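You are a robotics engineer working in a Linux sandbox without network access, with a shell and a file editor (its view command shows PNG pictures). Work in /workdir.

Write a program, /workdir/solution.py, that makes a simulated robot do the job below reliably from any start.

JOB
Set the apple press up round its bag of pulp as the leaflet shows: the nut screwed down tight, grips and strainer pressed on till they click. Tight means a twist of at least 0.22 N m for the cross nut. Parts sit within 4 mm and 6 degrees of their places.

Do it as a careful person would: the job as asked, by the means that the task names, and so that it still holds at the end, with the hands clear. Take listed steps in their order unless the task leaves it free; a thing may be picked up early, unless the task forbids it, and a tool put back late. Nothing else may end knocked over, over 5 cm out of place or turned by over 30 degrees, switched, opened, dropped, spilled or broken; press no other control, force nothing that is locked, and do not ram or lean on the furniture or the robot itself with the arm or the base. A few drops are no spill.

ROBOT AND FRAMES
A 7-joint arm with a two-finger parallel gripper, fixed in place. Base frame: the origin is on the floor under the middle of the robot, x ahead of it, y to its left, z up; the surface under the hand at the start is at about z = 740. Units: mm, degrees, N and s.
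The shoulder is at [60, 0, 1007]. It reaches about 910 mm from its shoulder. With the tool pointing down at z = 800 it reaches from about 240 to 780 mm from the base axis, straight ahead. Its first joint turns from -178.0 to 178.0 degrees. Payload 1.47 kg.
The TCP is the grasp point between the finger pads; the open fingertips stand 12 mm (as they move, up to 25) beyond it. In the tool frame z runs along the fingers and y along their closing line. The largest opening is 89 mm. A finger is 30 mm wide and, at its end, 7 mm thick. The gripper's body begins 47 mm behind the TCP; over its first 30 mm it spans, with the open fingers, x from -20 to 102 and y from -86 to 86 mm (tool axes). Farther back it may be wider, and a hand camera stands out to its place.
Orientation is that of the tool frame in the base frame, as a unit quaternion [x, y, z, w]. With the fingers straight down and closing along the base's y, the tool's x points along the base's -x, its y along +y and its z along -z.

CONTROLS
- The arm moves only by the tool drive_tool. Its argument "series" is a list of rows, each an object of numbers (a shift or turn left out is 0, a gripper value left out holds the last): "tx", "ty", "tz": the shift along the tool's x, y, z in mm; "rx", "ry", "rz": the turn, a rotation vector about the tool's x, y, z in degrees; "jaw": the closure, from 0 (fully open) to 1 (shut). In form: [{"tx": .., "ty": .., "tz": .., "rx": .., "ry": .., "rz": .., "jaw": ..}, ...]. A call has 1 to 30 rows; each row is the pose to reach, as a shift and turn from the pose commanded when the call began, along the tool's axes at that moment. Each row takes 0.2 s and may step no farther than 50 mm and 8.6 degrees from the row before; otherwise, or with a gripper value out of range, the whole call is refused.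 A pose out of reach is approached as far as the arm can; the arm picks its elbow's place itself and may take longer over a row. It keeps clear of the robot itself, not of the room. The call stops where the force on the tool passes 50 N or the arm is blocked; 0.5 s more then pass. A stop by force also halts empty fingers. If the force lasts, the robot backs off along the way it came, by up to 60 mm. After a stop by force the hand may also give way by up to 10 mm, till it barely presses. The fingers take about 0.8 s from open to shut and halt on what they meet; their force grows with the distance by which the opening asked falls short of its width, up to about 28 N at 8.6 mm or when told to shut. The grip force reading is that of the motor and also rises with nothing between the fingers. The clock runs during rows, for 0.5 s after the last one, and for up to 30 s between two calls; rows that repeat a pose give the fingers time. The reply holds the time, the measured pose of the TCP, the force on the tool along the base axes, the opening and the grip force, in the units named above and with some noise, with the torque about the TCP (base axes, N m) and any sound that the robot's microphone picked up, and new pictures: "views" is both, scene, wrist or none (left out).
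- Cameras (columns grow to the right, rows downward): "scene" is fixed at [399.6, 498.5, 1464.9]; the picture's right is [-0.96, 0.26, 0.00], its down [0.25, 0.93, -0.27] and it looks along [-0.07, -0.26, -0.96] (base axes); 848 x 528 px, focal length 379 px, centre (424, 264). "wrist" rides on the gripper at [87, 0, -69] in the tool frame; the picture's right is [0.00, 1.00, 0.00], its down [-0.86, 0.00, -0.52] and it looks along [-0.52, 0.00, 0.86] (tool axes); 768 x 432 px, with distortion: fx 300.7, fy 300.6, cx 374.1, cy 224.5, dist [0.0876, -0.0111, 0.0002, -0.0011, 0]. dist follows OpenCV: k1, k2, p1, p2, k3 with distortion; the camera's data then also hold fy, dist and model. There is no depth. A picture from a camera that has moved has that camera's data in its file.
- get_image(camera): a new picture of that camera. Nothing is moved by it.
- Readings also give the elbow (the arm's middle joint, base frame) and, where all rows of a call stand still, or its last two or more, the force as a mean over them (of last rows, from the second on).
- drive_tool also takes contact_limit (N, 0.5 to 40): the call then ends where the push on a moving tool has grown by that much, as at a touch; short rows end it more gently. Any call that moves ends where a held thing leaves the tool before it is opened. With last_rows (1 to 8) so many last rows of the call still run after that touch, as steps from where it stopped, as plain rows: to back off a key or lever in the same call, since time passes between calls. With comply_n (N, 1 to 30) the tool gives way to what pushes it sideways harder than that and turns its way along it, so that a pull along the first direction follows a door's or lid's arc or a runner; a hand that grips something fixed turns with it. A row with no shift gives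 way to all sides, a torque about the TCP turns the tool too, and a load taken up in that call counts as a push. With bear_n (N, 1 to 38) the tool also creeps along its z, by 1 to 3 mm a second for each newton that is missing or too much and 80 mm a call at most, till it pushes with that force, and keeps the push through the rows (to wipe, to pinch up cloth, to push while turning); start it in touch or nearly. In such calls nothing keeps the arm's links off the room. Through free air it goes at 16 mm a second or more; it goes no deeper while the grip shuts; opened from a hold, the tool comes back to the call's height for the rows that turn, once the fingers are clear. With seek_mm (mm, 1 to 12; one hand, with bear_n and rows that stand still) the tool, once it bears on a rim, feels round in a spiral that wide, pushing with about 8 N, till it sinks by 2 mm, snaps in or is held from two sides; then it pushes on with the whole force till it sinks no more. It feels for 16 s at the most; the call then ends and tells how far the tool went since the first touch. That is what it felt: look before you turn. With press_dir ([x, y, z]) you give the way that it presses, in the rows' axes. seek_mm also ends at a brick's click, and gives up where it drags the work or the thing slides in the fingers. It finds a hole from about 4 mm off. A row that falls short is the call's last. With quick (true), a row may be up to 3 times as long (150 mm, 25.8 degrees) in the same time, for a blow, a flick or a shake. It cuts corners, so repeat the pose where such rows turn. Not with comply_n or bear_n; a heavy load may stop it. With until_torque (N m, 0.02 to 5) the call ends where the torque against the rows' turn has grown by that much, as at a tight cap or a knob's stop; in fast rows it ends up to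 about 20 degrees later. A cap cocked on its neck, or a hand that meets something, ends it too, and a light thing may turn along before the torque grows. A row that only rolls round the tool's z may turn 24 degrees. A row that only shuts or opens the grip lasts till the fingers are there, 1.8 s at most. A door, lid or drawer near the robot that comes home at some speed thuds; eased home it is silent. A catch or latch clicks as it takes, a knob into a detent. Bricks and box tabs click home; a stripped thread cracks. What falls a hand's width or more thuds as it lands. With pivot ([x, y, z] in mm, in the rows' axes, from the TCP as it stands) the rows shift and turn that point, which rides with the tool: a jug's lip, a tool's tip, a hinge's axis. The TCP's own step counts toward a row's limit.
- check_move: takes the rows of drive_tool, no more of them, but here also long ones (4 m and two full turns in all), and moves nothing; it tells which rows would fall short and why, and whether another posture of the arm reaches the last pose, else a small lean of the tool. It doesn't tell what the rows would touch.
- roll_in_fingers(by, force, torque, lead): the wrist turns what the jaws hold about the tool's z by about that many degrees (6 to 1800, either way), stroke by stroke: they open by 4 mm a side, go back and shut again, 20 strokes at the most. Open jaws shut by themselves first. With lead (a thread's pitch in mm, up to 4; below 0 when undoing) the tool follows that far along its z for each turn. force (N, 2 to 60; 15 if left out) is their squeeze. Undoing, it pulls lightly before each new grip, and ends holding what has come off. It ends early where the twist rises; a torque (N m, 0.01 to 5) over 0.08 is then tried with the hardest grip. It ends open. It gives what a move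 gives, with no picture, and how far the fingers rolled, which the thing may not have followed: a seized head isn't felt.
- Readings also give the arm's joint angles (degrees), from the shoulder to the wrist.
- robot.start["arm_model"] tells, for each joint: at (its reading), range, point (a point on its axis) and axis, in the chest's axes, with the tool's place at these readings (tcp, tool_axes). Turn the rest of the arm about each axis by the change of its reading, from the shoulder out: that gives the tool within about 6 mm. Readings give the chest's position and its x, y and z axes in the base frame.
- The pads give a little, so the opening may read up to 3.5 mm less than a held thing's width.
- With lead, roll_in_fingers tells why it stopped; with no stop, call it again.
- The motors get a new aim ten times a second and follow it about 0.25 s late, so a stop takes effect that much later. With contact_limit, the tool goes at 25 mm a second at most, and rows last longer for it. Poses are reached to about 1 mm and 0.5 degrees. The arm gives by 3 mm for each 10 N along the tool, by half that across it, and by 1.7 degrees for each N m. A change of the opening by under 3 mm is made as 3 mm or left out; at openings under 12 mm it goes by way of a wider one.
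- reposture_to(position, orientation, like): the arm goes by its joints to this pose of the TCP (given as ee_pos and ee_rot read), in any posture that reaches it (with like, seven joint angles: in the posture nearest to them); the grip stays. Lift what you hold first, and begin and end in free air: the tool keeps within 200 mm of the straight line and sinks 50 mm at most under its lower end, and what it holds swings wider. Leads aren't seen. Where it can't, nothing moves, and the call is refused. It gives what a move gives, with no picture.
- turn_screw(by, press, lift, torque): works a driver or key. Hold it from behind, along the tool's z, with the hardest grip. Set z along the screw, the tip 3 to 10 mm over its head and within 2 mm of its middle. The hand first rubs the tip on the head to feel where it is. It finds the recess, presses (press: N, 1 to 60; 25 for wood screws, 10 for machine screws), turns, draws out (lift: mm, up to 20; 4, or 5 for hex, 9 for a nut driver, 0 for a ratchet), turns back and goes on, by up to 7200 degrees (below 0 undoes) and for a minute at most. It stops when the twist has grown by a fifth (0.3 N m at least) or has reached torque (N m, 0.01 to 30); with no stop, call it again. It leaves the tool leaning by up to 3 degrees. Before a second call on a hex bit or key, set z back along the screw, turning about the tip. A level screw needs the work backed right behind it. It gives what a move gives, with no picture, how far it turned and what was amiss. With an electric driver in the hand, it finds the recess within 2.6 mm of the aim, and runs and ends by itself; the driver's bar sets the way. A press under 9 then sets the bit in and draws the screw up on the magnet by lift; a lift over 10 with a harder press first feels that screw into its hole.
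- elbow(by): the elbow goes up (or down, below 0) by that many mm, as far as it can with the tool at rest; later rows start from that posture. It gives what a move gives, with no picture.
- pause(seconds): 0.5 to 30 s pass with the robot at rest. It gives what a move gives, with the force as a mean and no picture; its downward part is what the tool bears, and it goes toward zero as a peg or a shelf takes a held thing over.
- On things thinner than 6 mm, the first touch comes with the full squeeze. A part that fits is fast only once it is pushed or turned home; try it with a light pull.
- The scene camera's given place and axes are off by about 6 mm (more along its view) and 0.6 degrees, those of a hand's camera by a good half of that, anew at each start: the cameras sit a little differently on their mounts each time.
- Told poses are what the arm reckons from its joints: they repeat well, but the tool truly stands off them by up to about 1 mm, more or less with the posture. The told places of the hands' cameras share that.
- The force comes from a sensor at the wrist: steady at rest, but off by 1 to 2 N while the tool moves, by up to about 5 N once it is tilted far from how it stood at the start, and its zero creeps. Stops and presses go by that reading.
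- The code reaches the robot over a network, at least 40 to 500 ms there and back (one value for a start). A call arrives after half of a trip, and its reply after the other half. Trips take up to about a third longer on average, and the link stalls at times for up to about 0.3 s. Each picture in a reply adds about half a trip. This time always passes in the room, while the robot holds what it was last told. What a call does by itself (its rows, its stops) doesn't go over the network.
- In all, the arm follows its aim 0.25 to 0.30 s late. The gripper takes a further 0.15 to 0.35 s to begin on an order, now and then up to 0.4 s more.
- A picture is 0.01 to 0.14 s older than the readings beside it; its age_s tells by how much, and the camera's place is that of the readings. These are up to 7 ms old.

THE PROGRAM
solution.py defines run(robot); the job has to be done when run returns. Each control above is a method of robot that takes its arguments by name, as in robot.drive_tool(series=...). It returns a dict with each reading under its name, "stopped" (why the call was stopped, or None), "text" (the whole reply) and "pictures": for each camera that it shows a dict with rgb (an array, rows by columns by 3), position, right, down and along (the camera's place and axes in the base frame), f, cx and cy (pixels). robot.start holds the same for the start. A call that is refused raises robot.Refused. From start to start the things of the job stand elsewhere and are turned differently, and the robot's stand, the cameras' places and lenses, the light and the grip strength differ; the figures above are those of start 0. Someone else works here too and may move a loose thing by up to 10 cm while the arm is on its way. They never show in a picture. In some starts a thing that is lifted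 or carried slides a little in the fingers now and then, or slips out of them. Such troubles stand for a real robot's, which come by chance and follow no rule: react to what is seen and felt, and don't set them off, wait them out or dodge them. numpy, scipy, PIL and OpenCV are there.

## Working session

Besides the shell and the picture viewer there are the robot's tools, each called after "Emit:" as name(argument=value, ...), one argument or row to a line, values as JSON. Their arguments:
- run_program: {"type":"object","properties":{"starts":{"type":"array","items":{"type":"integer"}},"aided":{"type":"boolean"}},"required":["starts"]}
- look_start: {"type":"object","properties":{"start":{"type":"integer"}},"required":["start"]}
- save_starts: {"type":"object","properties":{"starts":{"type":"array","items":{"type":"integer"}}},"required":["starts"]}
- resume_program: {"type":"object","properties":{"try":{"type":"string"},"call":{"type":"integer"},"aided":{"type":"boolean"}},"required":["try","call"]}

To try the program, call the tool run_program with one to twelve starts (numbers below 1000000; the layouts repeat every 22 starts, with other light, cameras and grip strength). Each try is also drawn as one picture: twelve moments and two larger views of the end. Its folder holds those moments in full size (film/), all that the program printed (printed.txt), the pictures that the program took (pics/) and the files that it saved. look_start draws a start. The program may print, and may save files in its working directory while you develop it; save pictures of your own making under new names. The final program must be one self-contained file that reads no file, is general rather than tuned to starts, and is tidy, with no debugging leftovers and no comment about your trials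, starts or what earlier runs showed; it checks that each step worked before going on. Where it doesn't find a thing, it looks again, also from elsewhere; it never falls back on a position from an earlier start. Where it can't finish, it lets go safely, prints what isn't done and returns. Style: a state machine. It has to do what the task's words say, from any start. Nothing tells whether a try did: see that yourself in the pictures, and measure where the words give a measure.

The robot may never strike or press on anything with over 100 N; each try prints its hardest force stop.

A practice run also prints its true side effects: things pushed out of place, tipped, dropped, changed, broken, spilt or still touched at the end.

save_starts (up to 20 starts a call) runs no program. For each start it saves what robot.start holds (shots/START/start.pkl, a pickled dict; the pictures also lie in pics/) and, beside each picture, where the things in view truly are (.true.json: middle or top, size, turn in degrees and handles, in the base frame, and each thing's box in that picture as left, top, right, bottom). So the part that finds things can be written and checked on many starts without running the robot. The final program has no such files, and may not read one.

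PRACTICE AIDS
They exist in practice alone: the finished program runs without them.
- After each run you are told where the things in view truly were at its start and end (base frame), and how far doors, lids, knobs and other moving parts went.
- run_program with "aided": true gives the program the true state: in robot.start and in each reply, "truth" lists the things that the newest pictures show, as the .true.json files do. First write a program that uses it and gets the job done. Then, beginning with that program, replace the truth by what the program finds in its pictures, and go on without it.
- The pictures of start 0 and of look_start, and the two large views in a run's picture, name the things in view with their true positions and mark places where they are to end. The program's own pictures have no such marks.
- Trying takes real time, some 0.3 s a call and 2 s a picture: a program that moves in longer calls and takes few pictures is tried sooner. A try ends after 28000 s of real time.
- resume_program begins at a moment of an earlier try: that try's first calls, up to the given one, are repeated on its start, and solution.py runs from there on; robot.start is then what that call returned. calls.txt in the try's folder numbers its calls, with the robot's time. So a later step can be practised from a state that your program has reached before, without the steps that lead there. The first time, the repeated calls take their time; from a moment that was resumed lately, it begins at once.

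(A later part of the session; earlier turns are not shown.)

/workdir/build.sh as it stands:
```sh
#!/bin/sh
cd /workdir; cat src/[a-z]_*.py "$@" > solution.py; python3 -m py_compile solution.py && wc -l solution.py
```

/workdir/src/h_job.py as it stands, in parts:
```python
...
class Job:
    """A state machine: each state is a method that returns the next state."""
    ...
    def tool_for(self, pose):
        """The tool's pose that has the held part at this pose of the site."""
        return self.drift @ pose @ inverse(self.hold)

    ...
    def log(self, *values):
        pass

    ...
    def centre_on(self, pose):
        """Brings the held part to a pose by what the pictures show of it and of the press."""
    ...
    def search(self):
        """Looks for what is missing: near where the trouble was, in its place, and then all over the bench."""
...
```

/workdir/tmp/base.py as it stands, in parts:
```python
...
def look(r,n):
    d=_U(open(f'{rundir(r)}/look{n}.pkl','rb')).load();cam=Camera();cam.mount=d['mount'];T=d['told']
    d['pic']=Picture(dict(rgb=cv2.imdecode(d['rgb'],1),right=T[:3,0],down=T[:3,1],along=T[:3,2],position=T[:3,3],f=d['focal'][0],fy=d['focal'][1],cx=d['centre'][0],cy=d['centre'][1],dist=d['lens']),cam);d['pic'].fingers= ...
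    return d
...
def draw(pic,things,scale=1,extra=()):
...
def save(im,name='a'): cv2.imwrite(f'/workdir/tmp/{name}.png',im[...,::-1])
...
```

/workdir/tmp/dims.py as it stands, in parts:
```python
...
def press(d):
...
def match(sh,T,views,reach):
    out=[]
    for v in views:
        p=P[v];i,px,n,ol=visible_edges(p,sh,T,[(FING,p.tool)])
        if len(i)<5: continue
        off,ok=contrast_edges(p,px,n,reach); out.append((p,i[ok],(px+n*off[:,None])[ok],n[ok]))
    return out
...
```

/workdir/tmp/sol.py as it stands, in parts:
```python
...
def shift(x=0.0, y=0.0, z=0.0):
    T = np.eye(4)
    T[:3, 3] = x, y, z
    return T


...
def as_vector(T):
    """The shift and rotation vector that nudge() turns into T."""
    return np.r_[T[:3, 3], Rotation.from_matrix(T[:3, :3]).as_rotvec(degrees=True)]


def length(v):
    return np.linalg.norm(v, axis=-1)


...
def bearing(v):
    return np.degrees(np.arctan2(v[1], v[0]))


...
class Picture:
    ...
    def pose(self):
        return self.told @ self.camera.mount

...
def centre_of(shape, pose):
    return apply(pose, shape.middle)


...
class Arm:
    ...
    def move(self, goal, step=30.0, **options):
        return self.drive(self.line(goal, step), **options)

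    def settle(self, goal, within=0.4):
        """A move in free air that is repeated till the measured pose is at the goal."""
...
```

```bash
cd /workdir; cat dev/dbg.py; cat lg; cat tmp/base.py; cat tmp/v.py; cat tmp/ed.py; ls runs
```

```text
# ================= dev only
import pickle, os, time
def _fmt(v):
    if isinstance(v,(float,np.floating)): return '%.2f'%v
    if isinstance(v,np.ndarray): return '['+' '.join('%.1f'%x if np.abs(v).max()>1.001 else '%.2f'%x for x in v.ravel())+']'
    return str(v)
LOG=[];SHOTS=[];CALLS=[0]
def _out(s):
    with open('log.txt','a') as f: f.write(s+'\n')
def _log(self,*v): _out('   '+' '.join(_fmt(x) for x in v))
Job.log=_log
class Counting:
    def __init__(s,robot): s._r=robot;s.start=robot.start;s.Refused=robot.Refused;s.clock=0
    def __getattr__(s,name):
        if name.startswith('_'): raise AttributeError(name)
        f=getattr(s._r,name)
        def g(**k):
            CALLS[0]+=1
            try: r=f(**k)
            except s.Refused as e: _out(f'      REFUSED {name} {e}');raise
            s.clock=r.get('clock',s.clock)
            t=r['text']
            for key in r:
                if key not in KNOWN and not key.startswith('stopped') and r[key]: _out(f'      {name}.{key}: {str(r[key])[:300]}')
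            if r.get('stopped') and 'contact_limit' not in k: _out(f'      STOP {name}: '+r['stopped'])
            return r
        return g
KNOWN={'the tool went since the first touch',"joints allow a turn about the tool's z of",'mean force','stopped','text','taken','truth','pictures','clock','ee_pos','ee_rot','wrist_force','torque','width','grasp_force','joint angles','elbow','chest position','chest axes'}
def _state(job):
    ids={id(v):k for k,v in SHAPES.items()}
    d={k:v for k,v in job.__dict__.items() if k not in('robot','arm','planner','steps','survey')}
    return dict(d=d,left=len(job.steps),camera=job.arm.camera,aim=job.arm.aim,calls=CALLS[0])
class _P(pickle.Pickler):
    def persistent_id(s,o):
        if isinstance(o,Shape):
            for k,v in SHAPES.items():
                if v is o: return k
            if o is FEET: return 'feet'
        if isinstance(o,type) and o.__name__ in globals() and o.__module__==__name__: return 'class:'+o.__name__
class _Dummy:
    survey=plan=carry=None
class _U(pickle.Unpickler):
    def find_class(s,m,n): return _Dummy if m=='__main__' else super().find_class(m,n)
    def persistent_load(s,k): return globals()[k[6:]] if k.startswith('class:') else FEET if k=='feet' else SHAPES[k]
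def _dump(o,name):
    with open(name,'wb') as f: _P(f,2).dump(o)
def _load(name): return _U(open(name,'rb')).load()
def _wrap_state(name):
    f=getattr(Job,name)
    def g(self):
        _out(f'{name} #{CALLS[0]} t{self.robot.clock:.0f} w{time.time()-T0:.0f}')
        if name in SAVE_AT and self.site:
            _dump(_state(self),f'st{CALLS[0]}.pkl')
            if STOP(self,name): return None
        try: return f(self)
        except Trouble as e: _out(f'   TROUBLE {e}');raise
    setattr(Job,name,g)
_look=Arm.look
def _look2(self):
    p=_look(self);j=JOB[0]
    if j.site:
        _dump(dict(told=p.told,mount=p.camera.mount,tool=self.pose,opening=self.opening,focal=p.focal,centre=p.centre,lens=p.lens,
               rgb=cv2.imencode('.png',p.rgb.astype(np.uint8))[1],site=j.site,held=j.held,hold=j.hold,move=j.move,drift=j.drift),f'look{CALLS[0]}.pkl')
    _out(f'      look {CALLS[0]}')
    return p
Arm.look=_look2
JOB=[None];T0=time.time();SAVE_AT=('plan','spin','lower','press_home','finish','carry','start_thread','recover')
STOP=lambda job,name:False
RESUME=None;EXTRA=None
def run(robot):
    job=JOB[0]=Job(Counting(robot))
    for n in STATES:
        if hasattr(Job,n): _wrap_state(n)
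    if RESUME:
        s=_load(RESUME[0]);s['d'].pop('survey',0);job.__dict__.update(s['d']);job.steps=list(LEAFLET[len(LEAFLET)-s['left']:]);job.arm.camera=s['camera'];job.arm.aim=s['aim'];CALLS[0]=s['calls']
        if not hasattr(job.site,'spindle'): job.site.spindle=Thing('spindle',job.site.press.pose)
        job.planner=Planner(job.site,job.arm.kinematics);job.survey=getattr(job,RESUME[1])
    job.run()
    if EXTRA: EXTRA(job)
STATES='survey plan search approach grasp tip lift carry line_up lower release inspect recover finish start_thread spin tighten press_home give_up check_all'.split()
#!/bin/sh
# lg RUN FROM TO : log lines between two call numbers
awk -v a=$2 -v b=$3 '/^[a-z_]+ #/{n=substr($2,2)+0; if(n>=a&&n<=b) printf "\n%s %s:", $1, $2; next} n>=a&&n<=b{sub(/^ +/,""); gsub(/; the commanded.*/,""); printf " | %s", $0}' runs/$1/log.txt | grep -v ':$' | cut -c1-${4:-700}
import sys,pickle,glob,os,json,time
_src=''.join(open(f).read() for f in sorted(glob.glob('/workdir/src/[a-z]_*.py')))
open('/workdir/tmp/sol.py','w').write(_src)
sys.path.insert(0,'/workdir/tmp')
from sol import *
def load(s): return pickle.load(open(f'/workdir/shots/{s}/start.pkl','rb'))
KN={'half plate':'half plate','press block':'block','thrust plate':'thrust plate','blue juice dish':'dish','green basket half':'green half','red basket half':'red half','basket pin':'pin','cross nut':'nut','outlet strainer':'strainer','yellow grip':'grip'}
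def truth_pose(t):
    k=KN[t['name']];c=np.array(t['centre']);y=t['yaw'];S=SHAPES[k]
    if k.endswith(' half') or k=='half plate': R=turn(z=y+90)
    elif k=='dish': R=turn(z=y+90)
    elif k=='nut' and t['tilt']>45: R=turn(z=y)@turn(x=90)
    elif k=='grip' and t['tilt']>45: R=turn(z=y)@turn(y=90)
    else: R=turn(z=y)
    return k,shift(*c)@R@shift(*-S.middle)
def truths(s):
    out=[]
    for c in('scene','wrist'):
        for t in json.load(open(f'/workdir/shots/{s}/pics/000_{c}.true.json'))['things']:
            if not any(t['centre']==o['centre'] for o in out): out.append(t)
    return [truth_pose(t) for t in out]
def true_press(s):
    T=dict((k,T) for k,T in truths(s))['strainer'];y=round(bearing(T[:3,0])+90)
    return shift(T[0,3],T[1,3],740)@turn(z=y)@shift(90,-435)
def toolof(d):
    T=shift(*d['ee_pos']);T[:3,:3]=Rotation.from_quat(d['ee_rot']).as_matrix();return T
import sol
class _Dummy:
    survey=plan=carry=None
class _U(pickle.Unpickler):
    def find_class(s,m,n): return _Dummy if m=='__main__' else super().find_class(m,n)
    def persistent_load(s,k): return getattr(sol,k[6:],_Dummy) if k.startswith('class:') else FEET if k=='feet' else SHAPES[k]
def rundir(r): return glob.glob(f'/workdir/runs/{r}*')[0]
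def look(r,n):
    d=_U(open(f'{rundir(r)}/look{n}.pkl','rb')).load();cam=Camera();cam.mount=d['mount'];T=d['told']
    d['pic']=Picture(dict(rgb=cv2.imdecode(d['rgb'],1),right=T[:3,0],down=T[:3,1],along=T[:3,2],position=T[:3,3],f=d['focal'][0],fy=d['focal'][1],cx=d['centre'][0],cy=d['centre'][1],dist=d['lens']),cam);d['pic'].fingers=[(finger_shape(d['opening']),d['tool'])]
    return d
def looks(r): return sorted(int(f.split('look')[-1][:-4]) for f in glob.glob(f'{rundir(r)}/look*.pkl'))
def state(r,n): return _U(open(f'{rundir(r)}/st{n}.pkl','rb')).load()
def draw(pic,things,scale=1,extra=()):
    im=cv2.resize(pic.rgb.astype(np.uint8),None,fx=scale,fy=scale,interpolation=cv2.INTER_CUBIC)
    for k,t in enumerate(things):
        e=Edges(pic,*t,[o for o in things if o is not t])
        for p in e.pixels: cv2.circle(im,tuple(((p+.5)*scale-.5).round().astype(int)),1 if scale>1.5 else 0,(255,0,255),-1)
    for sh,T in extra:
        for p in pic.project(apply(T,sh.points)):
            if pic.holds(p): cv2.circle(im,tuple(((p+.5)*scale-.5).round().astype(int)),1,(0,255,255),-1)
    return im
def save(im,name='a'): cv2.imwrite(f'/workdir/tmp/{name}.png',im[...,::-1])
np.set_printoptions(suppress=True,precision=2,linewidth=160)
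def true_site(s):
    ref=pickle.load(open('/workdir/tmp/site19.pkl','rb'));P=true_press(s);K=Kinematics(load(s))
    site=Site.__new__(Site);site.press=Thing('press',P);site.fitted=[];site.spindle=Thing('spindle',P);site.low,site.high=ref.low,ref.high
    site.fixtures=[(sh,P) for sh,_ in ref.fixtures];site.bounds=[(sh,P) for sh,_ in ref.bounds[:-1]]+[(ref.bounds[-1][0],shift(*K.shoulder))]
    site.loose=[Thing(k,T) for k,T in truths(s)]+[Thing('rack',P@shift(-35,435))]
    return site,K
from base import *
r=sys.argv[1];ims=[]
for n in sys.argv[2:]:
    d=look(r,int(n));site=d['site'];pic=d['pic']
    part=d['move'].part if d['move'] else None
    things=[(sh,d['drift']@T) for sh,T in site.things()]
    im=draw(pic,things,1)
    ims.append(np.hstack([pic.rgb.astype(np.uint8),im]))
save(np.vstack(ims))
def edit(p,*pairs):
    p='/workdir/'+p;s=open(p).read()
    for a,b in zip(pairs[::2],pairs[1::2]):
        assert s.count(a)==1,(p,a,s.count(a))
        s=s.replace(a,b)
    open(p,'w').write(s)
def between(p,a,b,new):
    p='/workdir/'+p;s=open(p).read();i=s.index(a);j=s.index(b,i+1) if b else len(s)
    open(p,'w').write(s[:i]+new+s[j:])
002_start1
004_start4
005_start4
006_start4
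007_start0
008_start19
008_start3
008_start35
008_start5
008_start7
008_start8
009_start4
010_start4
011_start10
011_start4
012_start4
013_start4
014_start4
015_start4
016_start4
017_start4
018_start0
018_start10
018_start11
018_start2
018_start3
018_start5
018_start7
018_start9
```

```bash
cd /workdir; ls runs/018_start0 | grep -v pkl; ls runs/018_start0/film | head -20; ./lg 018_start0 178 250
```

```text
calls.txt
film
film.png
log.txt
pics
printed.txt
solution.py
00_0s.png
01_29s.png
02_103s.png
03_146s.png
04_212s.png
05_335s.png
06_463s.png
07_706s.png
08_825s.png
09_968s.png
10_1195s.png
11_1385s.png

inspect #181: | look 182 | press [0.2 -1.1 -0.4 0.1 0.0 -0.1] | placed 0.80 [-0.5 -0.1 1.9 -0.0 0.5 -0.1]
plan #182: | plan block fit it 3.90 [626.2 -125.7 750.9] [38.0 0.0 12.0] [-0.00 -1.00]
approach #182: | look 186 | seen 0.80 [-1.3 0.5 0.0]
grasp #186: | grasp 22.00 22.00 [0.33 -0.89 -0.30 -0.10 -0.08 0.01] [-0.40 -0.40 0.80]
lift #189: | lifted 22.00 [-0.10 -0.20 -0.20] [0.02 -0.02 0.00] | look 192 | hold 0.72 1 [-2.5 0.3 -0.5 0.1 -0.4 -0.1]
line_up #195: | look 196 | hold 0.74 1 [-0.09 0.03 0.07 0.11 0.22 0.08] | press [-1.0 -0.4 -0.7 0.0 -0.1 0.2]
lower #199: | lowered 0 4.83 True [-0.20 -0.40 0.40] [0.15 -0.43] | look 203 | hold 0.70 1 [-0.37 -0.06 0.35 0.13 -0.14 -0.01] | press [-1.1 -0.5 -0.4 0.0 -0.0 0.2] | lowered 1 4.90 True [-0.10 -0.20 0.50] [-0.05 0.64] | lowered 2 4.70 True [-0.20 -0.40 0.40] [-0.07 -0.88] | lowered 3 3.70 True [0.10 -0.50 -0.10] [0.47 -0.04] | lowered 4 5.20 True [-0.10 -0.50 0.60] [-0.43 0.42] | lowered 5 4.90 True [-0.20 -0.30 0.70] [-0.17 -0.04] | lowered 6 4.30 True [-0.60 -0.70 0.40] [0.25 -0.40] | lowered 7 4.00 True [-0.30 0.20 0.20] [-0.45 0.88] | lowered 8 7.50 True [-0.50 -0.50 -0.30] [-0.19 -0.96] | lowered 9 5.10 True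 [0.20 0.00 0.80] [0.49 0.04] | TROUBLE it doesn't go into its place
search #237: | look 241 | look 245 | look 249 | searched []
plan #249: | plan block fit it 3.91 [654.7 -59.3 750.8] [-38.0 0.0 12.0] [-0.00 -1.00]
approach #249: | look 253 | seen 0.80 [-1.5 0.8 0.1]
```

View /workdir/start0/pics/000_scene.png

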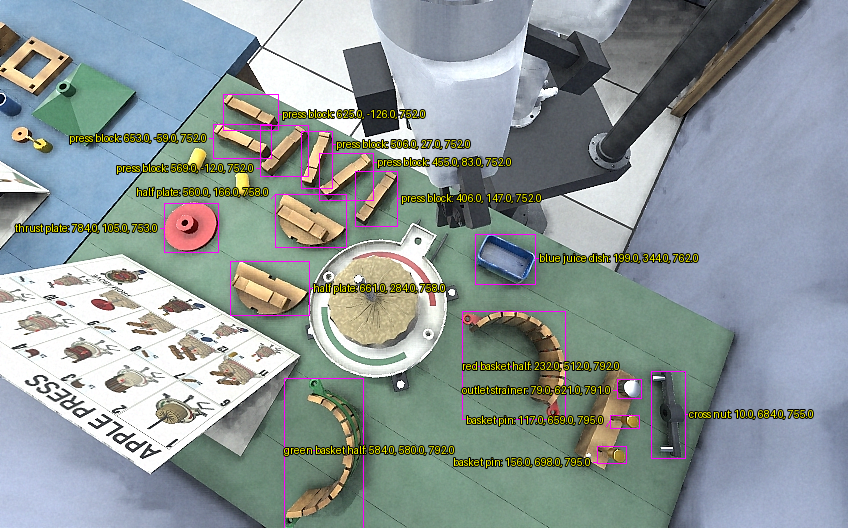

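```bash
cd /workdir; cat > tmp/v.py <<'E'
from base import *
# v.py RUN n[:x0,y0,x1,y1[,scale]] ...
r=sys.argv[1];ims=[]
for a in sys.argv[2:]:
    n,*c=a.split(':')
    d=look(r,int(n));site=d['site'];pic=d['pic']
    things=[(sh,d['drift']@T) for sh,T in site.things(d['held'])]
    if d['held']: things.append((d['held'].shape,d['tool']@d['hold']))
    c=[int(v) for v in c[0].split(',')] if c else [0,0,768,432,1]
    s=c[4] if len(c)>4 else max(1,768//(c[2]-c[0]))
    im=draw(pic,things,s);raw=draw(pic,[],s)
    cut=lambda im:im[c[1]*s:c[3]*s,c[0]*s:c[2]*s]
    ims.append(np.hstack([cut(raw),cut(im)]))
w=max(i.shape[1] for i in ims)
save(np.vstack([np.pad(i,((0,0),(0,w-i.shape[1]),(0,0))) for i in ims]))
E
cd tmp; python3 v.py 018_start0 196 203
```

```text
(no output)
```

View /workdir/tmp/a.png

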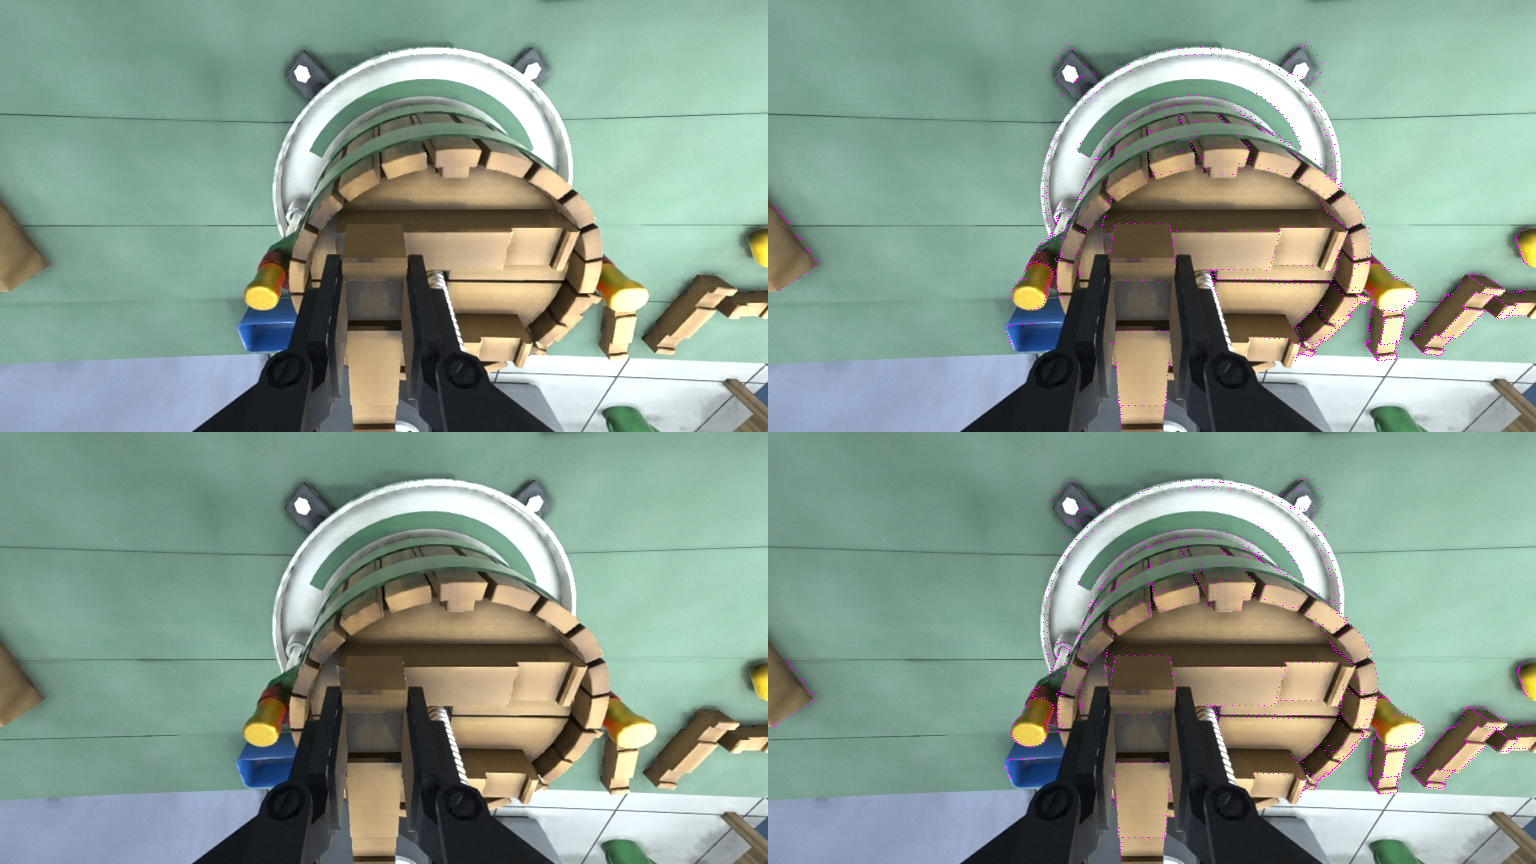

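```bash
cd /workdir; cat > tmp/stat.py <<'E'
import sys,re,glob
kinds=sys.argv[2].split(',')
for f in sorted(glob.glob(f'/workdir/runs/{sys.argv[1]}*/log.txt')):
    cur=None;rows=[]
    for l in open(f):
        t=l.strip()
        if t.startswith('plan #'): n=t.split()[1]
        m=re.match(r'plan (.*?) (fit it|shift it on the bench|tip it upright) \S+ \[.*?\] \[(.*?)\] \[(.*?)\]',t)
        if m:
            cur=dict(n=n,kind=m[1],p=m[2][:3],g=m[3],t=m[4],hold=[],low=[],end='');rows.append(cur)
        elif cur:
            if t.startswith('hold'):
                v=re.search(r'\[(.*?)\]',t)[1].split();cur['hold'].append(f'{float(v[0]):.1f},{float(v[2]):.1f},{float(v[4]):.1f}')
            if t.startswith('lowered'): cur['low'].append('%.0f'%float(t.split()[2]))
            if t.startswith('sought'): cur['low'].append('s%.0f'%float(t.split()[1]))
            if t.startswith('placed'): cur['end']+=' P'+t.split()[1]+' '+' '.join('%.1f'%float(x) for x in re.search(r'\[(.*?)\]',t)[1].split())
            if t.startswith('TROUBLE'): cur['end']+=' !'+t[8:30]
    print(f.split('/')[-2])
    for c in rows:
        if c['kind'] in kinds or kinds==['all']: print(' ',c['n'],c['kind'][:6],c['p'],'g',re.sub(r'\.0\b','',c['g']),'t',c['t'].split()[0],'h',' '.join(c['hold'][:3]),'L',' '.join(c['low']),c['end'])
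E
mv tmp/stat.py tmp/st.py; python3 tmp/st.py 018 "half plate,block"
```

```text
018_start0
  #130 half p fit g 37.7 -22.6 19.1 t -0.17 h -1.5,-0.7,0.3 0.0,-0.0,0.0 -0.1,0.1,0.1 L 26 2  P0.84 0.9 -0.7 1.7 -0.4 0.5 -0.1
  #158 half p fit g 37.7 -22.6 19.1 t -0.17 h -1.8,-0.4,0.2 0.0,0.0,0.1 L 2  P0.80 -0.5 -0.1 1.9 -0.0 0.5 -0.1
  #182 block fit g 38 0 12 t -0.00 h -2.5,-0.5,-0.4 -0.1,0.1,0.2 -0.4,0.3,-0.1 L 5 5 5 4 5 5 4 4 8 5  !it doesn't go into its
  #249 block fit g -38 0 12 t -0.00 h -1.9,-1.1,-0.2 -0.3,0.3,-0.1 0.0,-0.0,-0.0 L 5 5 6 6 1  P0.88 0.9 0.6 1.3 1.3 0.3 -179.7
  #288 block fit g 6 0 9.1 t 0.50 h -0.2,-0.0,-0.6 -0.6,0.6,-0.7 -0.1,0.0,0.1 L 5 5 5 4 5 5 5 0  P0.89 0.6 -0.6 1.5 -0.2 0.5 -180.0
  #334 block fit g 6 0 9.1 t -0.50 h -1.1,-0.8,0.0 -0.3,0.2,0.1 -0.2,0.1,0.0 L 4 5 6 2  P0.76 -0.0 0.7 1.9 0.0 -0.3 -0.0
  #369 block fit g -8.6 0 12.2 t -0.34 h -1.9,-0.4,0.4 0.1,-0.0,0.1 L 2  P0.84 -1.1 -0.6 1.9 0.3 0.7 0.0
  #389 block fit g 8.6 0 12.2 t 0.34 h -0.5,-0.4,0.9 0.1,-0.2,-0.1 L 2  P0.88 -0.7 0.3 1.6 -0.0 1.6 0.1
  #412 block fit g 28 0 12 t -0.00 h -2.3,-0.9,1.4 0.1,-0.1,0.0 -0.0,0.1,-0.0 L 5 2  P0.87 -1.3 0.3 1.8 1.0 0.0 179.9
018_start10
  #152 half p fit g 37.7 -22.6 19.1 t -0.17 h 0.1,0.4,0.2 0.1,-0.1,0.1 -0.0,0.1,0.1 L 25 25 25 25 25 25 26 25 25 25  !it doesn't go into its
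  #213 half p fit g 37.7 -14 23.5 t 0.50 h -0.1,0.5,0.5 0.0,0.1,-0.1 0.2,-0.4,-0.7 L 23 24 24 24 14 13 -1  P0.87 1.5 1.7 0.2 0.5 0.6 1.1
  #253 half p fit g 37.7 -22.6 19.1 t -0.17 h 0.2,-0.4,-0.1 -0.0,0.1,0.5 -0.1,0.1,-0.1 L 25 24 25 24 24 24 24 24 24 24  !it doesn't go into its
  #314 half p fit g 37.7 -22.6 23.2 t 0.34 h 0.4,-0.1,0.6 0.1,-0.1,-0.2 -0.1,0.0,0.1 L 25 25 25 25 15 1  P0.86 2.8 1.8 0.1 -0.0 0.5 0.1 !it isn't seen in its p P0.84 2.9 1.9 0.5 0.1 0.6 -0.0 !it isn't seen in its p
  #377 half p fit g 37.7 14 23.5 t 0.50 h  L  
  #391 half p fit g 37.7 14 23.5 t 0.50 h 0.6,-0.4,0.1 0.1,0.1,-0.1 -0.1,-0.1,-0.1 L 13 32 33 35 37 35 32 35 35 34  !it doesn't go into its P0.88 3.5 0.7 0.5 -0.5 0.7 -0.1 !it isn't seen in its p P0.83 3.4 0.9 0.9 -0.4 0.6 -0.0 !it isn't seen in its p P0.82 3.4 0.6 0.8 -0.6 0.7 -0.1 !it isn't seen in its p P0.83 3.4 0.7 0.9 -0.3 0.8 -0.0 !it isn't seen in its p
018_start11
018_start2
018_start3
  #136 half p fit g 37.7 -22.6 19.1 t -0.17 h -1.2,0.8,-0.1 -0.0,-0.1,0.1 -0.0,0.1,-0.0 L 29 28 25 28 28 30 28 31 24 25  !it doesn't go into its
  #198 half p fit g 37.7 -14 23.5 t 0.50 h -0.2,1.5,-0.0 -0.1,0.3,0.1 L 1  P0.84 -2.7 -0.7 -0.1 0.3 1.2 0.1
  #222 half p fit g 37.7 -22.6 19.1 t -0.17 h -0.9,0.7,-0.3 0.1,-0.4,-0.5 L -0  P0.75 -0.1 -0.1 0.2 -0.3 0.4 -0.0
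  #246 block fit g 38 0 12 t -0.00 h -0.3,1.6,-0.2 0.2,-0.2,0.1 0.2,-0.2,0.1 L 6 5 7 3 3 5 4 5 4 2  P0.88 -0.7 -0.2 0.5 -0.2 -0.2 -0.4
  #295 block fit g -38 0 12 t -0.00 h -0.2,1.4,0.0 -0.0,4.1,0.3 -1.3,-1.5,1.3 L 6 5 6 3 3 5 5 2  P0.83 0.5 -0.9 1.0 0.8 0.2 -179.6
  #343 block fit g 7.3 0 8.5 t -0.34 h  L   !the fingers didn't clo
  #367 block fit g 30 0 12 t -0.00 h -0.0,1.6,-0.7 L   !the arm was stopped on
  #393 block fit g -7.3 0 8.5 t -0.34 h -0.0,0.7,0.1 0.8,-0.3,-0.2 L 0  P0.80 -0.8 0.7 0.7 0.5 0.4 -0.2
  #416 block fit g 7.3 0 8.5 t -0.34 h -0.3,-0.0,-0.2 0.3,-0.3,0.2 0.4,0.0,-0.3 L 4 2  P0.76 1.1 0.4 0.8 1.1 0.3 -179.7
  #446 block fit g 30 0 12 t -0.00 h -0.8,1.0,0.0 0.0,0.0,0.0 L -0  P0.85 0.8 0.8 0.0 1.2 -0.2 180.0
  #469 block fit g 28 0 12 t -0.00 h 0.4,1.2,0.5 -0.0,-0.1,-0.1 L -0  P0.89 0.3 1.1 -0.3 -0.0 0.6 -0.1
018_start5
  #145 half p fit g 37.7 -13.1 24.1 t 0.50 h -0.3,0.2,0.6 0.1,-0.3,-0.2 L 1  P0.87 1.0 0.1 1.7 0.5 0.6 0.3
  #169 half p fit g 37.7 -14.6 23.2 t -0.34 h -1.5,-0.4,0.3 0.9,3.8,2.8 0.0,-0.1,0.0 L 27 2  P0.79 -1.3 0.7 1.9 -0.2 0.3 0.0
  #202 block fit g 8.6 0 12.2 t -0.34 h -1.7,-0.5,0.7 -0.1,0.1,-0.0 0.6,-0.2,-0.1 L 10 5 5 4 5 6 5 5 8 10  !it doesn't go into its
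  #271 block fit g -8.6 0 12.2 t -0.34 h -0.6,-0.1,0.6 0.0,0.0,-0.0 0.2,-0.2,0.0 L 5 5 5 5 6 7 6 6 10 7  !it doesn't go into its
  #340 block fit g 8.6 0 12.2 t -0.34 h -1.8,-0.4,0.1 -0.0,0.1,-0.0 0.6,-0.0,-0.3 L 4 5 5 5 5 7 5 5 7 5  !it doesn't go into its
  #409 block fit g -8.6 0 12.2 t -0.34 h  L   !the fingers met someth
  #431 block fit g 38 0 12 t -0.00 h -1.7,-0.6,-0.2 0.1,-0.1,-0.0 -0.2,0.2,-0.2 L 4 4 4 4 4 7 4 4 8 4  !it doesn't go into its
  #494 block fit g -38 0 12 t -0.00 h -1.9,-0.4,0.1 0.6,-0.6,0.2 -0.4,0.3,-0.1 L 4 4 4 4 4 4 3 4 6 3  !it doesn't go into its
  #558 block fit g -8 0 12.5 t 0.50 h -0.4,1.1,2.1 0.6,-1.6,-1.7 0.0,-0.1,0.2 L 5 7 3 2  P0.85 -1.4 -1.1 0.4 -0.1 1.6 -0.3
  #594 block fit g 8.6 0 12.2 t -0.34 h -1.5,-1.1,0.2 -0.0,-0.0,0.0 0.0,-0.0,0.0 L 5 5 5 4 5 8 5 6 9 4  !it doesn't go into its
  #663 block fit g -8.6 0 12.2 t -0.34 h  L   !the arm was stopped on
  #687 block fit g 38 0 12 t -0.00 h -2.1,-0.9,-0.5 0.2,-0.2,0.0 -0.0,-0.1,0.1 L 4 8 4 4 4 7 4 5 8 2  P0.86 0.9 -0.4 1.1 0.2 -0.2 0.2
  #736 block fit g -7.3 0 8.5 t -0.34 h 1.1,-2.7,0.8 1.3,1.2,2.3 0.3,0.8,1.0 L 11 10 10 10 10 10 10 10 10 10  !it doesn't go into its
  #797 block fit g 7.3 0 8.5 t -0.34 h 3.2,-2.7,1.3 L   !it has slid too far in
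  #827 block fit g -30 0 12 t -0.00 h 0.8,4.8,-0.5 0.7,-2.1,3.8 0.4,0.8,-6.9 L   !it has slid too far in
  #866 block fit g -7.3 0 8.5 t -0.34 h 2.6,-1.2,0.5 0.3,0.5,0.4 0.4,0.5,1.4 L 9 9 9 9 9 9 9 9 9 9  !it doesn't go into its
  #924 block fit g 8 0 12.5 t 0.50 h -1.4,-0.7,-0.9 -1.8,-0.3,8.5 -0.2,-0.1,-0.0 L 11 11 12 12 12 15 12 11 11 11  !it doesn't go into its
  #989 block fit g 28 0 12 t -0.00 h 0.4,-1.0,-3.6 L   !it has slid too far in
  #1019 block fit g -1.3 0 17 t 0.77 h 1.7,0.4,-5.7 -0.6,4.5,-1.2 -0.7,5.1,-1.4 L 6 5 4 6 5 4 5 6 5 5  !it doesn't go into its
  #1093 block fit g -11.1 0 15 t 0.34 h -0.5,0.6,1.7 -0.5,-1.0,2.0 0.1,-0.3,0.8 L 7 9 9 7 7 8 10 7 8 7  !it doesn't go into its
018_start7
  #130 half p fit g 37.7 -22.6 19.1 t -0.17 h -1.7,0.1,0.0 0.0,-0.0,-0.0 -0.0,-0.0,0.3 L 25 25 25 25 25 25 25 25 25 25  !it doesn't go into its
  #190 half p fit g 37.7 -14 23.5 t 0.50 h -1.7,0.4,-0.0 -0.1,0.1,0.3 L -1  P0.86 -0.8 -0.5 1.2 0.5 1.2 0.2
  #214 half p fit g 37.7 -14 23.5 t 0.50 h -0.7,0.6,-0.0 -0.3,0.2,0.2 -0.0,-0.0,0.0 L 29 32 33 34 34 35 38 38 38 40  !it doesn't go into its
  #277 half p fit g 37.7 -22.6 19.1 t -0.17 h -1.7,-0.0,-0.1 0.0,-0.1,0.0 -0.1,0.1,0.1 L 29 28 30 31 33 25 25 27 27 29  !it doesn't go into its
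  #334 half p fit g 37.7 -14 23.5 t -0.50 h -1.8,0.0,-0.1 -0.0,0.0,-0.1 L 1  P0.76 -0.0 0.1 0.4 -0.0 0.2 -0.4
  #362 block fit g 38 0 12 t -0.00 h -2.5,-0.5,-0.4 -0.4,0.3,-0.3 -0.2,0.3,0.1 L 5 5 5 5 4 5 4 4 4 4  !it doesn't go into its
  #428 block fit g -38 0 12 t -0.00 h -1.7,-0.9,0.6 -0.6,0.4,-0.1 -0.4,0.4,-0.1 L 6 5 5 1  P0.83 0.8 0.8 1.0 1.7 0.0 -179.8
  #464 block fit g 38 0 12 t -0.00 h -2.4,-0.2,-0.5 -0.4,0.2,0.3 -0.3,0.2,0.0 L 5 4 4 4 7 4 4 4 4 3  !it doesn't go into its
  #528 block fit g -38 0 12 t -0.00 h -1.5,-0.7,1.5 -0.1,-0.1,-0.8 L 2  P0.85 2.0 0.2 1.4 -0.3 0.4 179.9
  #551 block fit g 8.6 0 12.2 t -0.34 h -2.2,0.8,-0.0 -0.1,0.1,0.0 -0.1,0.1,-0.0 L 3 4 5 1  P0.77 1.0 0.8 1.0 -0.0 -0.4 0.4
  #586 block fit g 2.6 0 12.9 t 0.64 h -1.6,-0.6,-0.1 -0.0,-0.0,-0.3 0.1,-0.0,-0.1 L 8 7 8 6 4 6 8 5 4 4  !it doesn't go into its
  #656 block fit g -2.6 0 12.9 t 0.64 h -2.5,-0.9,-0.4 0.1,-0.3,-0.1 0.1,-0.1,-0.3 L 4 4 5 3 4 4 5 5 4 1  P0.81 0.7 0.3 0.1 0.1 -0.4 0.3
  #705 block fit g 28 0 12 t -0.00 h -2.9,-0.4,0.1 0.2,-0.3,0.2 0.0,-0.1,0.0 L 5 5 5 4 4 5 5 1  P0.83 -1.1 0.5 0.6 1.3 0.5 179.9
  #749 block fit g 28 0 12 t -0.00 h -1.1,0.2,-0.1 0.2,0.3,-0.3 0.2,-0.1,0.0 L 4 5 5 4 7 5 5 4 5 4  !it doesn't go into its
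  #818 block fit g 28 0 12 t -0.00 h -2.5,0.5,-0.1 0.0,-0.2,-0.1 0.1,-0.1,0.1 L 5 5 5 1  P0.70 1.1 -0.9 1.2 0.0 -1.5 0.0
018_start9
  #182 half p fit g 37.7 -22.6 19.1 t -0.17 h -2.4,0.2,-1.2 0.1,0.1,0.9 L 2  P0.79 -0.3 -1.8 1.6 0.1 0.3 -0.0
  #207 half p fit g 37.7 -14.6 23.2 t -0.34 h 1.3,9.0,-0.2 0.1,0.1,-0.1 -0.1,0.2,0.1 L 26 31 32 25 26 25 26 26 28 29  !it doesn't go into its
  #268 half p fit g 37.7 -13.1 24.1 t 0.50 h 1.0,0.4,-0.0 0.1,-0.2,-0.2 0.0,-0.1,0.0 L 25 26 25 25 26 26 25 25 27 25  !it doesn't go into its
  #331 half p fit g 37.7 -14.6 23.2 t -0.34 h -1.4,-0.0,0.0 1.4,4.5,3.2 -0.1,0.2,0.8 L 29 32 34 35 36 37 37 38 39 26  !it doesn't go into its
  #394 half p fit g 37.7 -13.1 24.1 t 0.50 h 0.8,0.7,0.5 -0.0,-0.1,-0.1 0.1,-0.2,0.0 L 25 25 25 25 26 25 25 25 26 25  !it doesn't go into its
  #456 half p fit g 37.7 -4.7 28 t 0.77 h 0.4,1.4,0.2 0.5,-0.2,-0.4 -0.1,0.1,0.1 L 25 25 25 25 25 25 27 25 25 25  !it doesn't go into its
  #519 half p fit g 37.7 14.6 23.2 t 0.34 h -1.5,-1.0,0.1 -1.3,0.8,1.6 L   !it has slid too far in
  #555 half p fit g 37.7 -4.7 26 t -0.64 h -1.4,-1.0,-0.3 0.0,0.1,0.2 0.0,-0.0,-0.0 L 27 32 34 27 26 26 27 26 26 28  !it doesn't go into its
  #617 half p fit g 37.7 -23.3 23.1 t -0.17 h -2.0,-0.7,-0.1 -0.0,0.4,0.6 -0.1,0.1,0.1 L 28 32 32 25 26 26 26 24 24 25  !it doesn't go into its
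```

```bash
cd /workdir; python3 tmp/st.py 018 "green half,red half,pin" | cut -c1-200 | head -70; ./lg 018_start7 130 160 900
```

```text
018_start0
  #31 green  fit g 77.5 -1.4 93.2 t 0.34 h -1.9,-1.1,0.1 -0.1,0.1,-0.1 0.0,-0.0,-0.1 L 1  P0.75 0.9 -1.9 0.9 -0.0 0.4 -0.2
  #58 red ha fit g 77.5 0 89 t -0.00 h -0.0,-0.4,0.1 -0.1,-0.1,-0.0 0.0,0.1,-0.0 L 1  P0.69 -1.0 0.0 0.4 -0.1 -0.0 0.2
  #85 pin fit g 6.9 4 88 t -0.00 h -1.1,-0.4,0.2 -0.2,0.1,0.2 L 1  P0.82 0.6 -0.2 0.5 0.2 0.1 59.9
  #108 pin fit g 8 4.6 89.5 t 0.17 h -1.2,-1.0,0.2 -0.2,0.1,0.2 L 1  P0.75 0.6 0.9 0.3 -0.4 0.8 -120.0
018_start10
  #31 green  fit g 77.5 1.4 93.2 t 0.34 h 0.7,1.3,0.3 -0.0,0.2,-0.0 0.1,-0.2,-0.1 L -1  P0.77 -1.1 0.1 0.8 0.0 1.3 0.3
  #58 red ha fit g 77.5 -0 89 t -0.00 h 0.2,1.2,0.1 -0.0,-0.2,0.0 0.0,0.1,0.1 L -0  P0.65 -0.2 -0.1 0.3 0.1 0.9 -0.1
  #86 pin fit g 8 4.6 89.5 t 0.17 h -0.2,-0.0,-0.3 -0.0,-0.0,0.3 L -0  P0.81 0.1 -0.5 -0.6 0.4 -0.1 60.0
  #110 pin fit g -3.4 -3.4 85.7 t 0.34 h -1.1,-1.1,-19.6 0.1,-0.2,0.0 -0.0,-0.2,0.1 L 65 63 s-9  P0.39 -1.1 2.2 -8.1 2.7 -1.5 46.4 !it isn't seen in its p P0.69 -5.9 1.1 0.7 -1.6 4.4 -0.4
018_start11
  #31 green  fit g 77.5 -0 89 t -0.00 h 0.8,-0.2,-0.0 -0.1,-0.1,0.0 0.0,-0.1,-0.1 L 1  P0.67 1.3 0.0 0.6 0.2 0.1 -0.4
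  #59 red ha fit g 77.5 0 89 t -0.00 h 0.9,-0.1,-0.4 -0.0,0.0,0.1 0.0,0.1,0.1 L 1  P0.64 -0.5 2.2 -0.0 -0.0 0.1 -0.3
  #87 pin fit g 5.7 5.7 88 t -0.00 h 0.2,0.5,0.9 L   !the arm was stopped on
  #115 pin fit g 2.1 7.7 88 t -0.00 h 0.3,-0.2,-0.5 0.2,-0.2,0.3 L -1  P0.81 0.9 0.4 -0.6 0.7 0.3 15.0
  #135 pin shi g 3.9 -0 95.3 t 0.98 h -0.9,-0.8,-0.5 0.0,-0.4,1.6 L 1 
  #155 pin shi g 4 -0 96 t 1.00 h -0.1,-0.2,0.7 0.2,-0.5,1.5 L 1 
  #177 pin shi g 4 -0 96 t 1.00 h -0.5,-0.2,-0.4 -0.1,-0.2,1.2 L 0 
  #199 pin shi g 4 -0 96 t 1.00 h 0.1,0.1,0.4 0.1,-0.3,0.5 L 1 
  #222 pin shi g 4 -0 96 t 1.00 h -0.1,-0.1,0.8 0.1,-0.2,0.4 L 1 
  #244 pin shi g 4 -0 96 t 1.00 h 0.0,0.0,0.7 0.1,-0.2,0.4 L 0 
  #266 pin shi g 4 -0 96 t 1.00 h -1.4,-1.0,20.5 1.1,0.6,-19.2 -0.1,0.2,-0.6 L 1 
  #290 pin shi g 4 -0 96 t 1.00 h -0.7,0.1,0.5 -0.2,-0.2,2.0 L 1 
  #313 pin shi g 4 -0 96 t 1.00 h 0.2,0.4,0.4 -0.2,0.2,-0.7 L 0 
  #335 pin shi g 4 -0 96 t 1.00 h -0.7,-0.4,-0.5 -0.2,0.1,0.3 L 0 
  #357 pin shi g 4 -0 96 t 1.00 h 0.0,0.0,0.9 0.1,-0.2,0.3 L 0 
  #379 pin shi g 4 -0 96 t 1.00 h -1.2,-0.8,20.8 L   !the arm was stopped on
  #423 pin shi g 3.9 -0 95.3 t -0.98 h  L   !it isn't in view
018_start2
  #31 green  fit g 77.5 -0 89 t -0.00 h -0.3,-0.1,-0.3 L   !the arm was stopped on !no grasp fits !no grasp fits !no grasp fits !no grasp fits !no grasp fits !no grasp fits !no grasp fits
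018_start3
  #31 green  fit g 53.4 -59.1 93.2 t 0.34 h -3.9,0.5,0.3 -0.1,0.4,-0.2 0.2,0.5,-0.3 L -3  P0.51 -0.8 -0.8 -2.0 0.2 1.0 -0.2
  #56 red ha fit g 77.5 0 89 t -0.00 h 0.8,0.8,-0.2 -0.0,0.0,0.1 0.0,0.0,0.0 L -1  P0.68 0.4 -0.0 -0.3 -0.2 -0.3 0.5
  #83 pin fit g -4.6 -4.6 86.7 t 0.17 h 3.6,-1.5,-2.8 -0.2,0.1,-0.3 -0.6,0.5,3.0 L 80 -1  P0.71 0.6 0.2 -1.1 1.1 -0.6 -135.1
  #113 pin fit g -3.4 -3.4 85.7 t 0.34 h 1.0,1.1,0.4 -0.1,0.3,0.1 L -2  P0.67 -0.0 -0.6 -2.0 -0.4 0.3 44.8
018_start5
  #31 green  fit g 77.5 -1.4 93.2 t 0.34 h -1.6,-0.8,0.1 -0.1,0.3,-0.2 -0.1,0.1,-0.2 L 1  P0.71 -1.3 0.1 1.6 0.3 0.3 -0.5
  #57 red ha fit g 77.5 -0 89 t -0.00 h -0.4,0.2,0.3 -0.1,-0.0,-0.0 0.0,0.1,-0.0 L 1  P0.54 -0.9 0.4 0.3 -0.4 0.8 -0.1
  #84 pin fit g 5.7 5.7 88 t -0.00 h -1.0,-0.4,0.0 -0.3,0.2,0.1 L 1  P0.83 0.9 -0.9 0.4 0.3 0.2 44.8
  #106 pin fit g 5.7 5.7 88 t -0.00 h  L   !the arm was stopped on
  #123 pin fit g 5.7 5.7 88 t -0.00 h -0.8,-0.3,0.0 -0.2,0.3,0.1 L 1  P0.79 -0.2 -0.0 0.1 -0.1 0.7 -135.3
018_start7
  #31 green  fit g 77.5 9.3 90.5 t 0.17 h -2.4,0.9,0.2 -0.2,0.3,0.1 0.1,-0.1,-0.0 L -1  P0.60 -1.3 -0.5 0.8 -0.4 1.2 0.1
  #58 red ha fit g 77.5 0 89 t -0.00 h -0.5,0.1,0.0 -0.1,-0.1,0.1 -0.1,0.3,0.1 L 0  P0.63 -0.1 -0.7 -0.8 0.1 -0.2 -0.5
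  #85 pin fit g 8 4.6 89.5 t 0.17 h -1.0,-1.1,-0.1 -0.2,-0.0,0.5 L -0  P0.73 -0.0 0.6 -0.2 0.3 -0.2 59.8
  #108 pin fit g -5.6 -3.2 86.7 t 0.17 h -1.7,-0.9,-0.0 -0.5,0.4,0.5 L 1  P0.70 -0.7 0.6 0.6 -0.1 0.8 60.3
018_start9
  #31 green  fit g 77.5 0 89 t -0.00 h 1.3,-0.5,0.3 L   !the arm was stopped on
  #56 green  fit g 53.4 59.1 93.2 t 0.34 h -2.1,-0.2,-0.6 -0.2,0.2,0.1 -0.2,0.4,0.0 L 0  P0.48 1.4 -2.8 1.5 -0.8 -0.6 1.2
  #83 red ha fit g 77.5 0 89 t -0.00 h  L  
  #99 red ha fit g 77.5 0 89 t -0.00 h 1.0,0.0,-0.2 0.0,0.1,0.1 0.0,0.1,0.1 L 2  P0.51 0.9 -0.3 -0.0 0.0 -1.6 0.2
  #127 pin fit g 5.7 5.7 88 t -0.00 h -0.8,-0.1,-0.2 -1.2,-0.9,0.6 1.3,0.7,-8.1 L 32 2  P0.70 -0.0 -0.3 2.0 -0.8 1.1 45.0
  #160 pin fit g 6.6 6.6 89.5 t 0.17 h -0.5,-0.7,-0.2 -0.1,-0.0,0.5 L -0  P0.55 -1.5 0.9 -0.5 -0.6 1.6 -135.0

plan #130: | plan half plate fit it 2.31 [506.4 226.4 757.8] [37.7 -22.6 19.1] [-0.17 -0.98]
approach #130: | look 134 | seen 0.78 [-0.67 -0.28 -0.02]
grasp #134: | grasp 22.00 22.00 [0.09 0.55 -0.16 -0.17 0.15 -0.14] [0.30 0.20 0.50]
lift #138: | lifted 22.00 [0.20 0.00 -1.00] [-0.02 0.02 -0.01] | look 141 | hold 0.66 1 [-1.7 0.8 0.1 -0.2 0.0 0.1]
line_up #144: | look 145 | hold 0.72 1 [0.03 0.11 -0.04 0.13 -0.02 -0.09] | press [0.48 0.91 0.64 0.01 -0.18 -0.01]
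lower #149: | lowered 0 24.78 True [0.20 -0.60 0.40] [0.02 -0.02] | look 152 | hold 0.73 1 [-0.02 0.02 -0.00 -0.06 0.29 0.02] | press [0.1 1.1 0.4 -0.0 -0.1 0.0] | lowered 1 24.97 True [0.30 0.00 0.20] [-0.28 -0.18] | lowered 2 25.07 True [0.20 -0.30 0.50] [0.40 0.20] | lowered 3 25.17 True [0.30 -0.10 0.30] [0.04 0.04] | lowered 4 24.77 True [0.20 -0.30 0.10] [0.04 0.30] | lowered 5 24.87 True [0.20 0.10 0.00] [0.20 -0.27] | lowered 6 24.87 True [0.30 -0.20 0.40] [0.22 0.28] | lowered 7 24.87 True [0.20 0.00 0.50] [-0.39 0.25] | lowered 8 24.87 True [0.50 -0.30 0.30] [-0.2 -1.1] | lowered 9 24.67 True [0.10 -0.20 0.10] [-0.2 1.2] | TROUBLE it doesn't go into its place
```

```bash
cd /workdir/tmp; ../lg 018_start10 152 172 400;  ../lg 018_start9 207 230 400; python3 v.py 018_start7 152:192,20,576,320,2
```

```text
awk: fatal: cannot open file `runs/018_start10/log.txt' for reading: No such file or directory
awk: fatal: cannot open file `runs/018_start9/log.txt' for reading: No such file or directory
```

View /workdir/tmp/a.png

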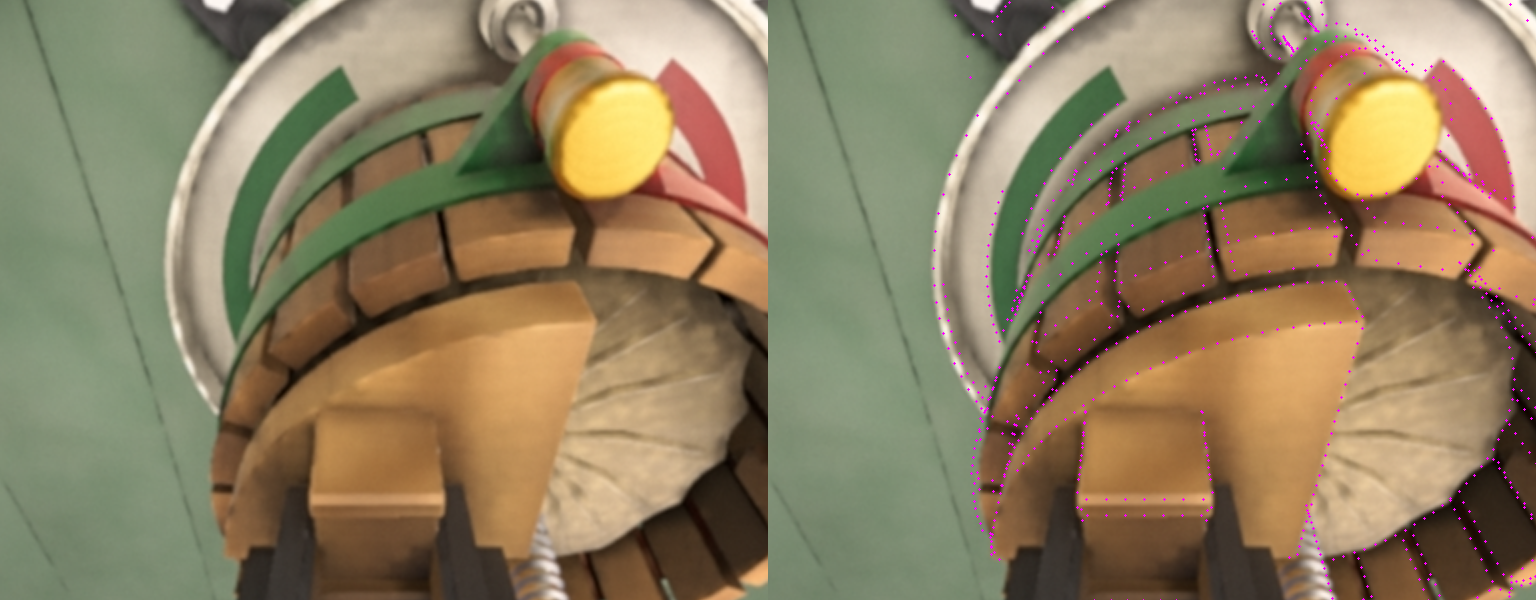

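```bash
cd /workdir; cat > dev/x.py <<'E'
RESUME=('/workdir/runs/018_start7/st149.pkl','probe')
def probe(self):
    arm,route=self.arm,self.move.route
    P=self.site.press.pose
    r=self.robot.get_image(camera='wrist')
    for t in r.get('truth',[]):
        if any(k in t['name'] for k in('half','pin','press ')) and length(np.array(t['centre'][:2])-P[:2,3])<150: print(t['name'],t['centre'],t['yaw'],t['tilt'],t.get('size'))
    self.centre_on(route[-2])
    for t in self.site.fitted: print(t.kind,centre_of(t.shape,self.drift@t.pose).round(1),bearing(t.pose[:2,0]).round(1))
    print('held',centre_of(self.held.shape,arm.pose@self.hold).round(1),bearing((arm.pose@self.hold)[:2,0]).round(1),'press',as_vector(self.drift@P).round(1))
    base=self.tool_for(route[-1])
    for x,y in [(0,y) for y in(-4,-3,-2,2,3,4)]+[(-1.5,y) for y in(-3,-1.5,0,1.5,3)]+[(-3,y) for y in(-2,0,2)]:
        goal=shift(*P[:3,:2]@(x,y))@base
        arm.move(shift(z=29)@arm.aim@shift()@np.eye(4) if False else shift(z=base[2,3]+29-arm.aim[2,3])@arm.aim,4)
        arm.settle(shift(z=29)@goal,0.3)
        arm.move(shift(z=18)@goal,1.2,contact_limit=2)
        print(x,y,'h %.1f'%(arm.pose[2,3]-goal[2,3]),(P[:2,:2].T@(arm.pose-goal)[:2,3]).round(1),arm.force,arm.torque)
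Job.probe=probe
E
./build.sh dev/dbg.py dev/x.py
```

```text
1935 solution.py
```

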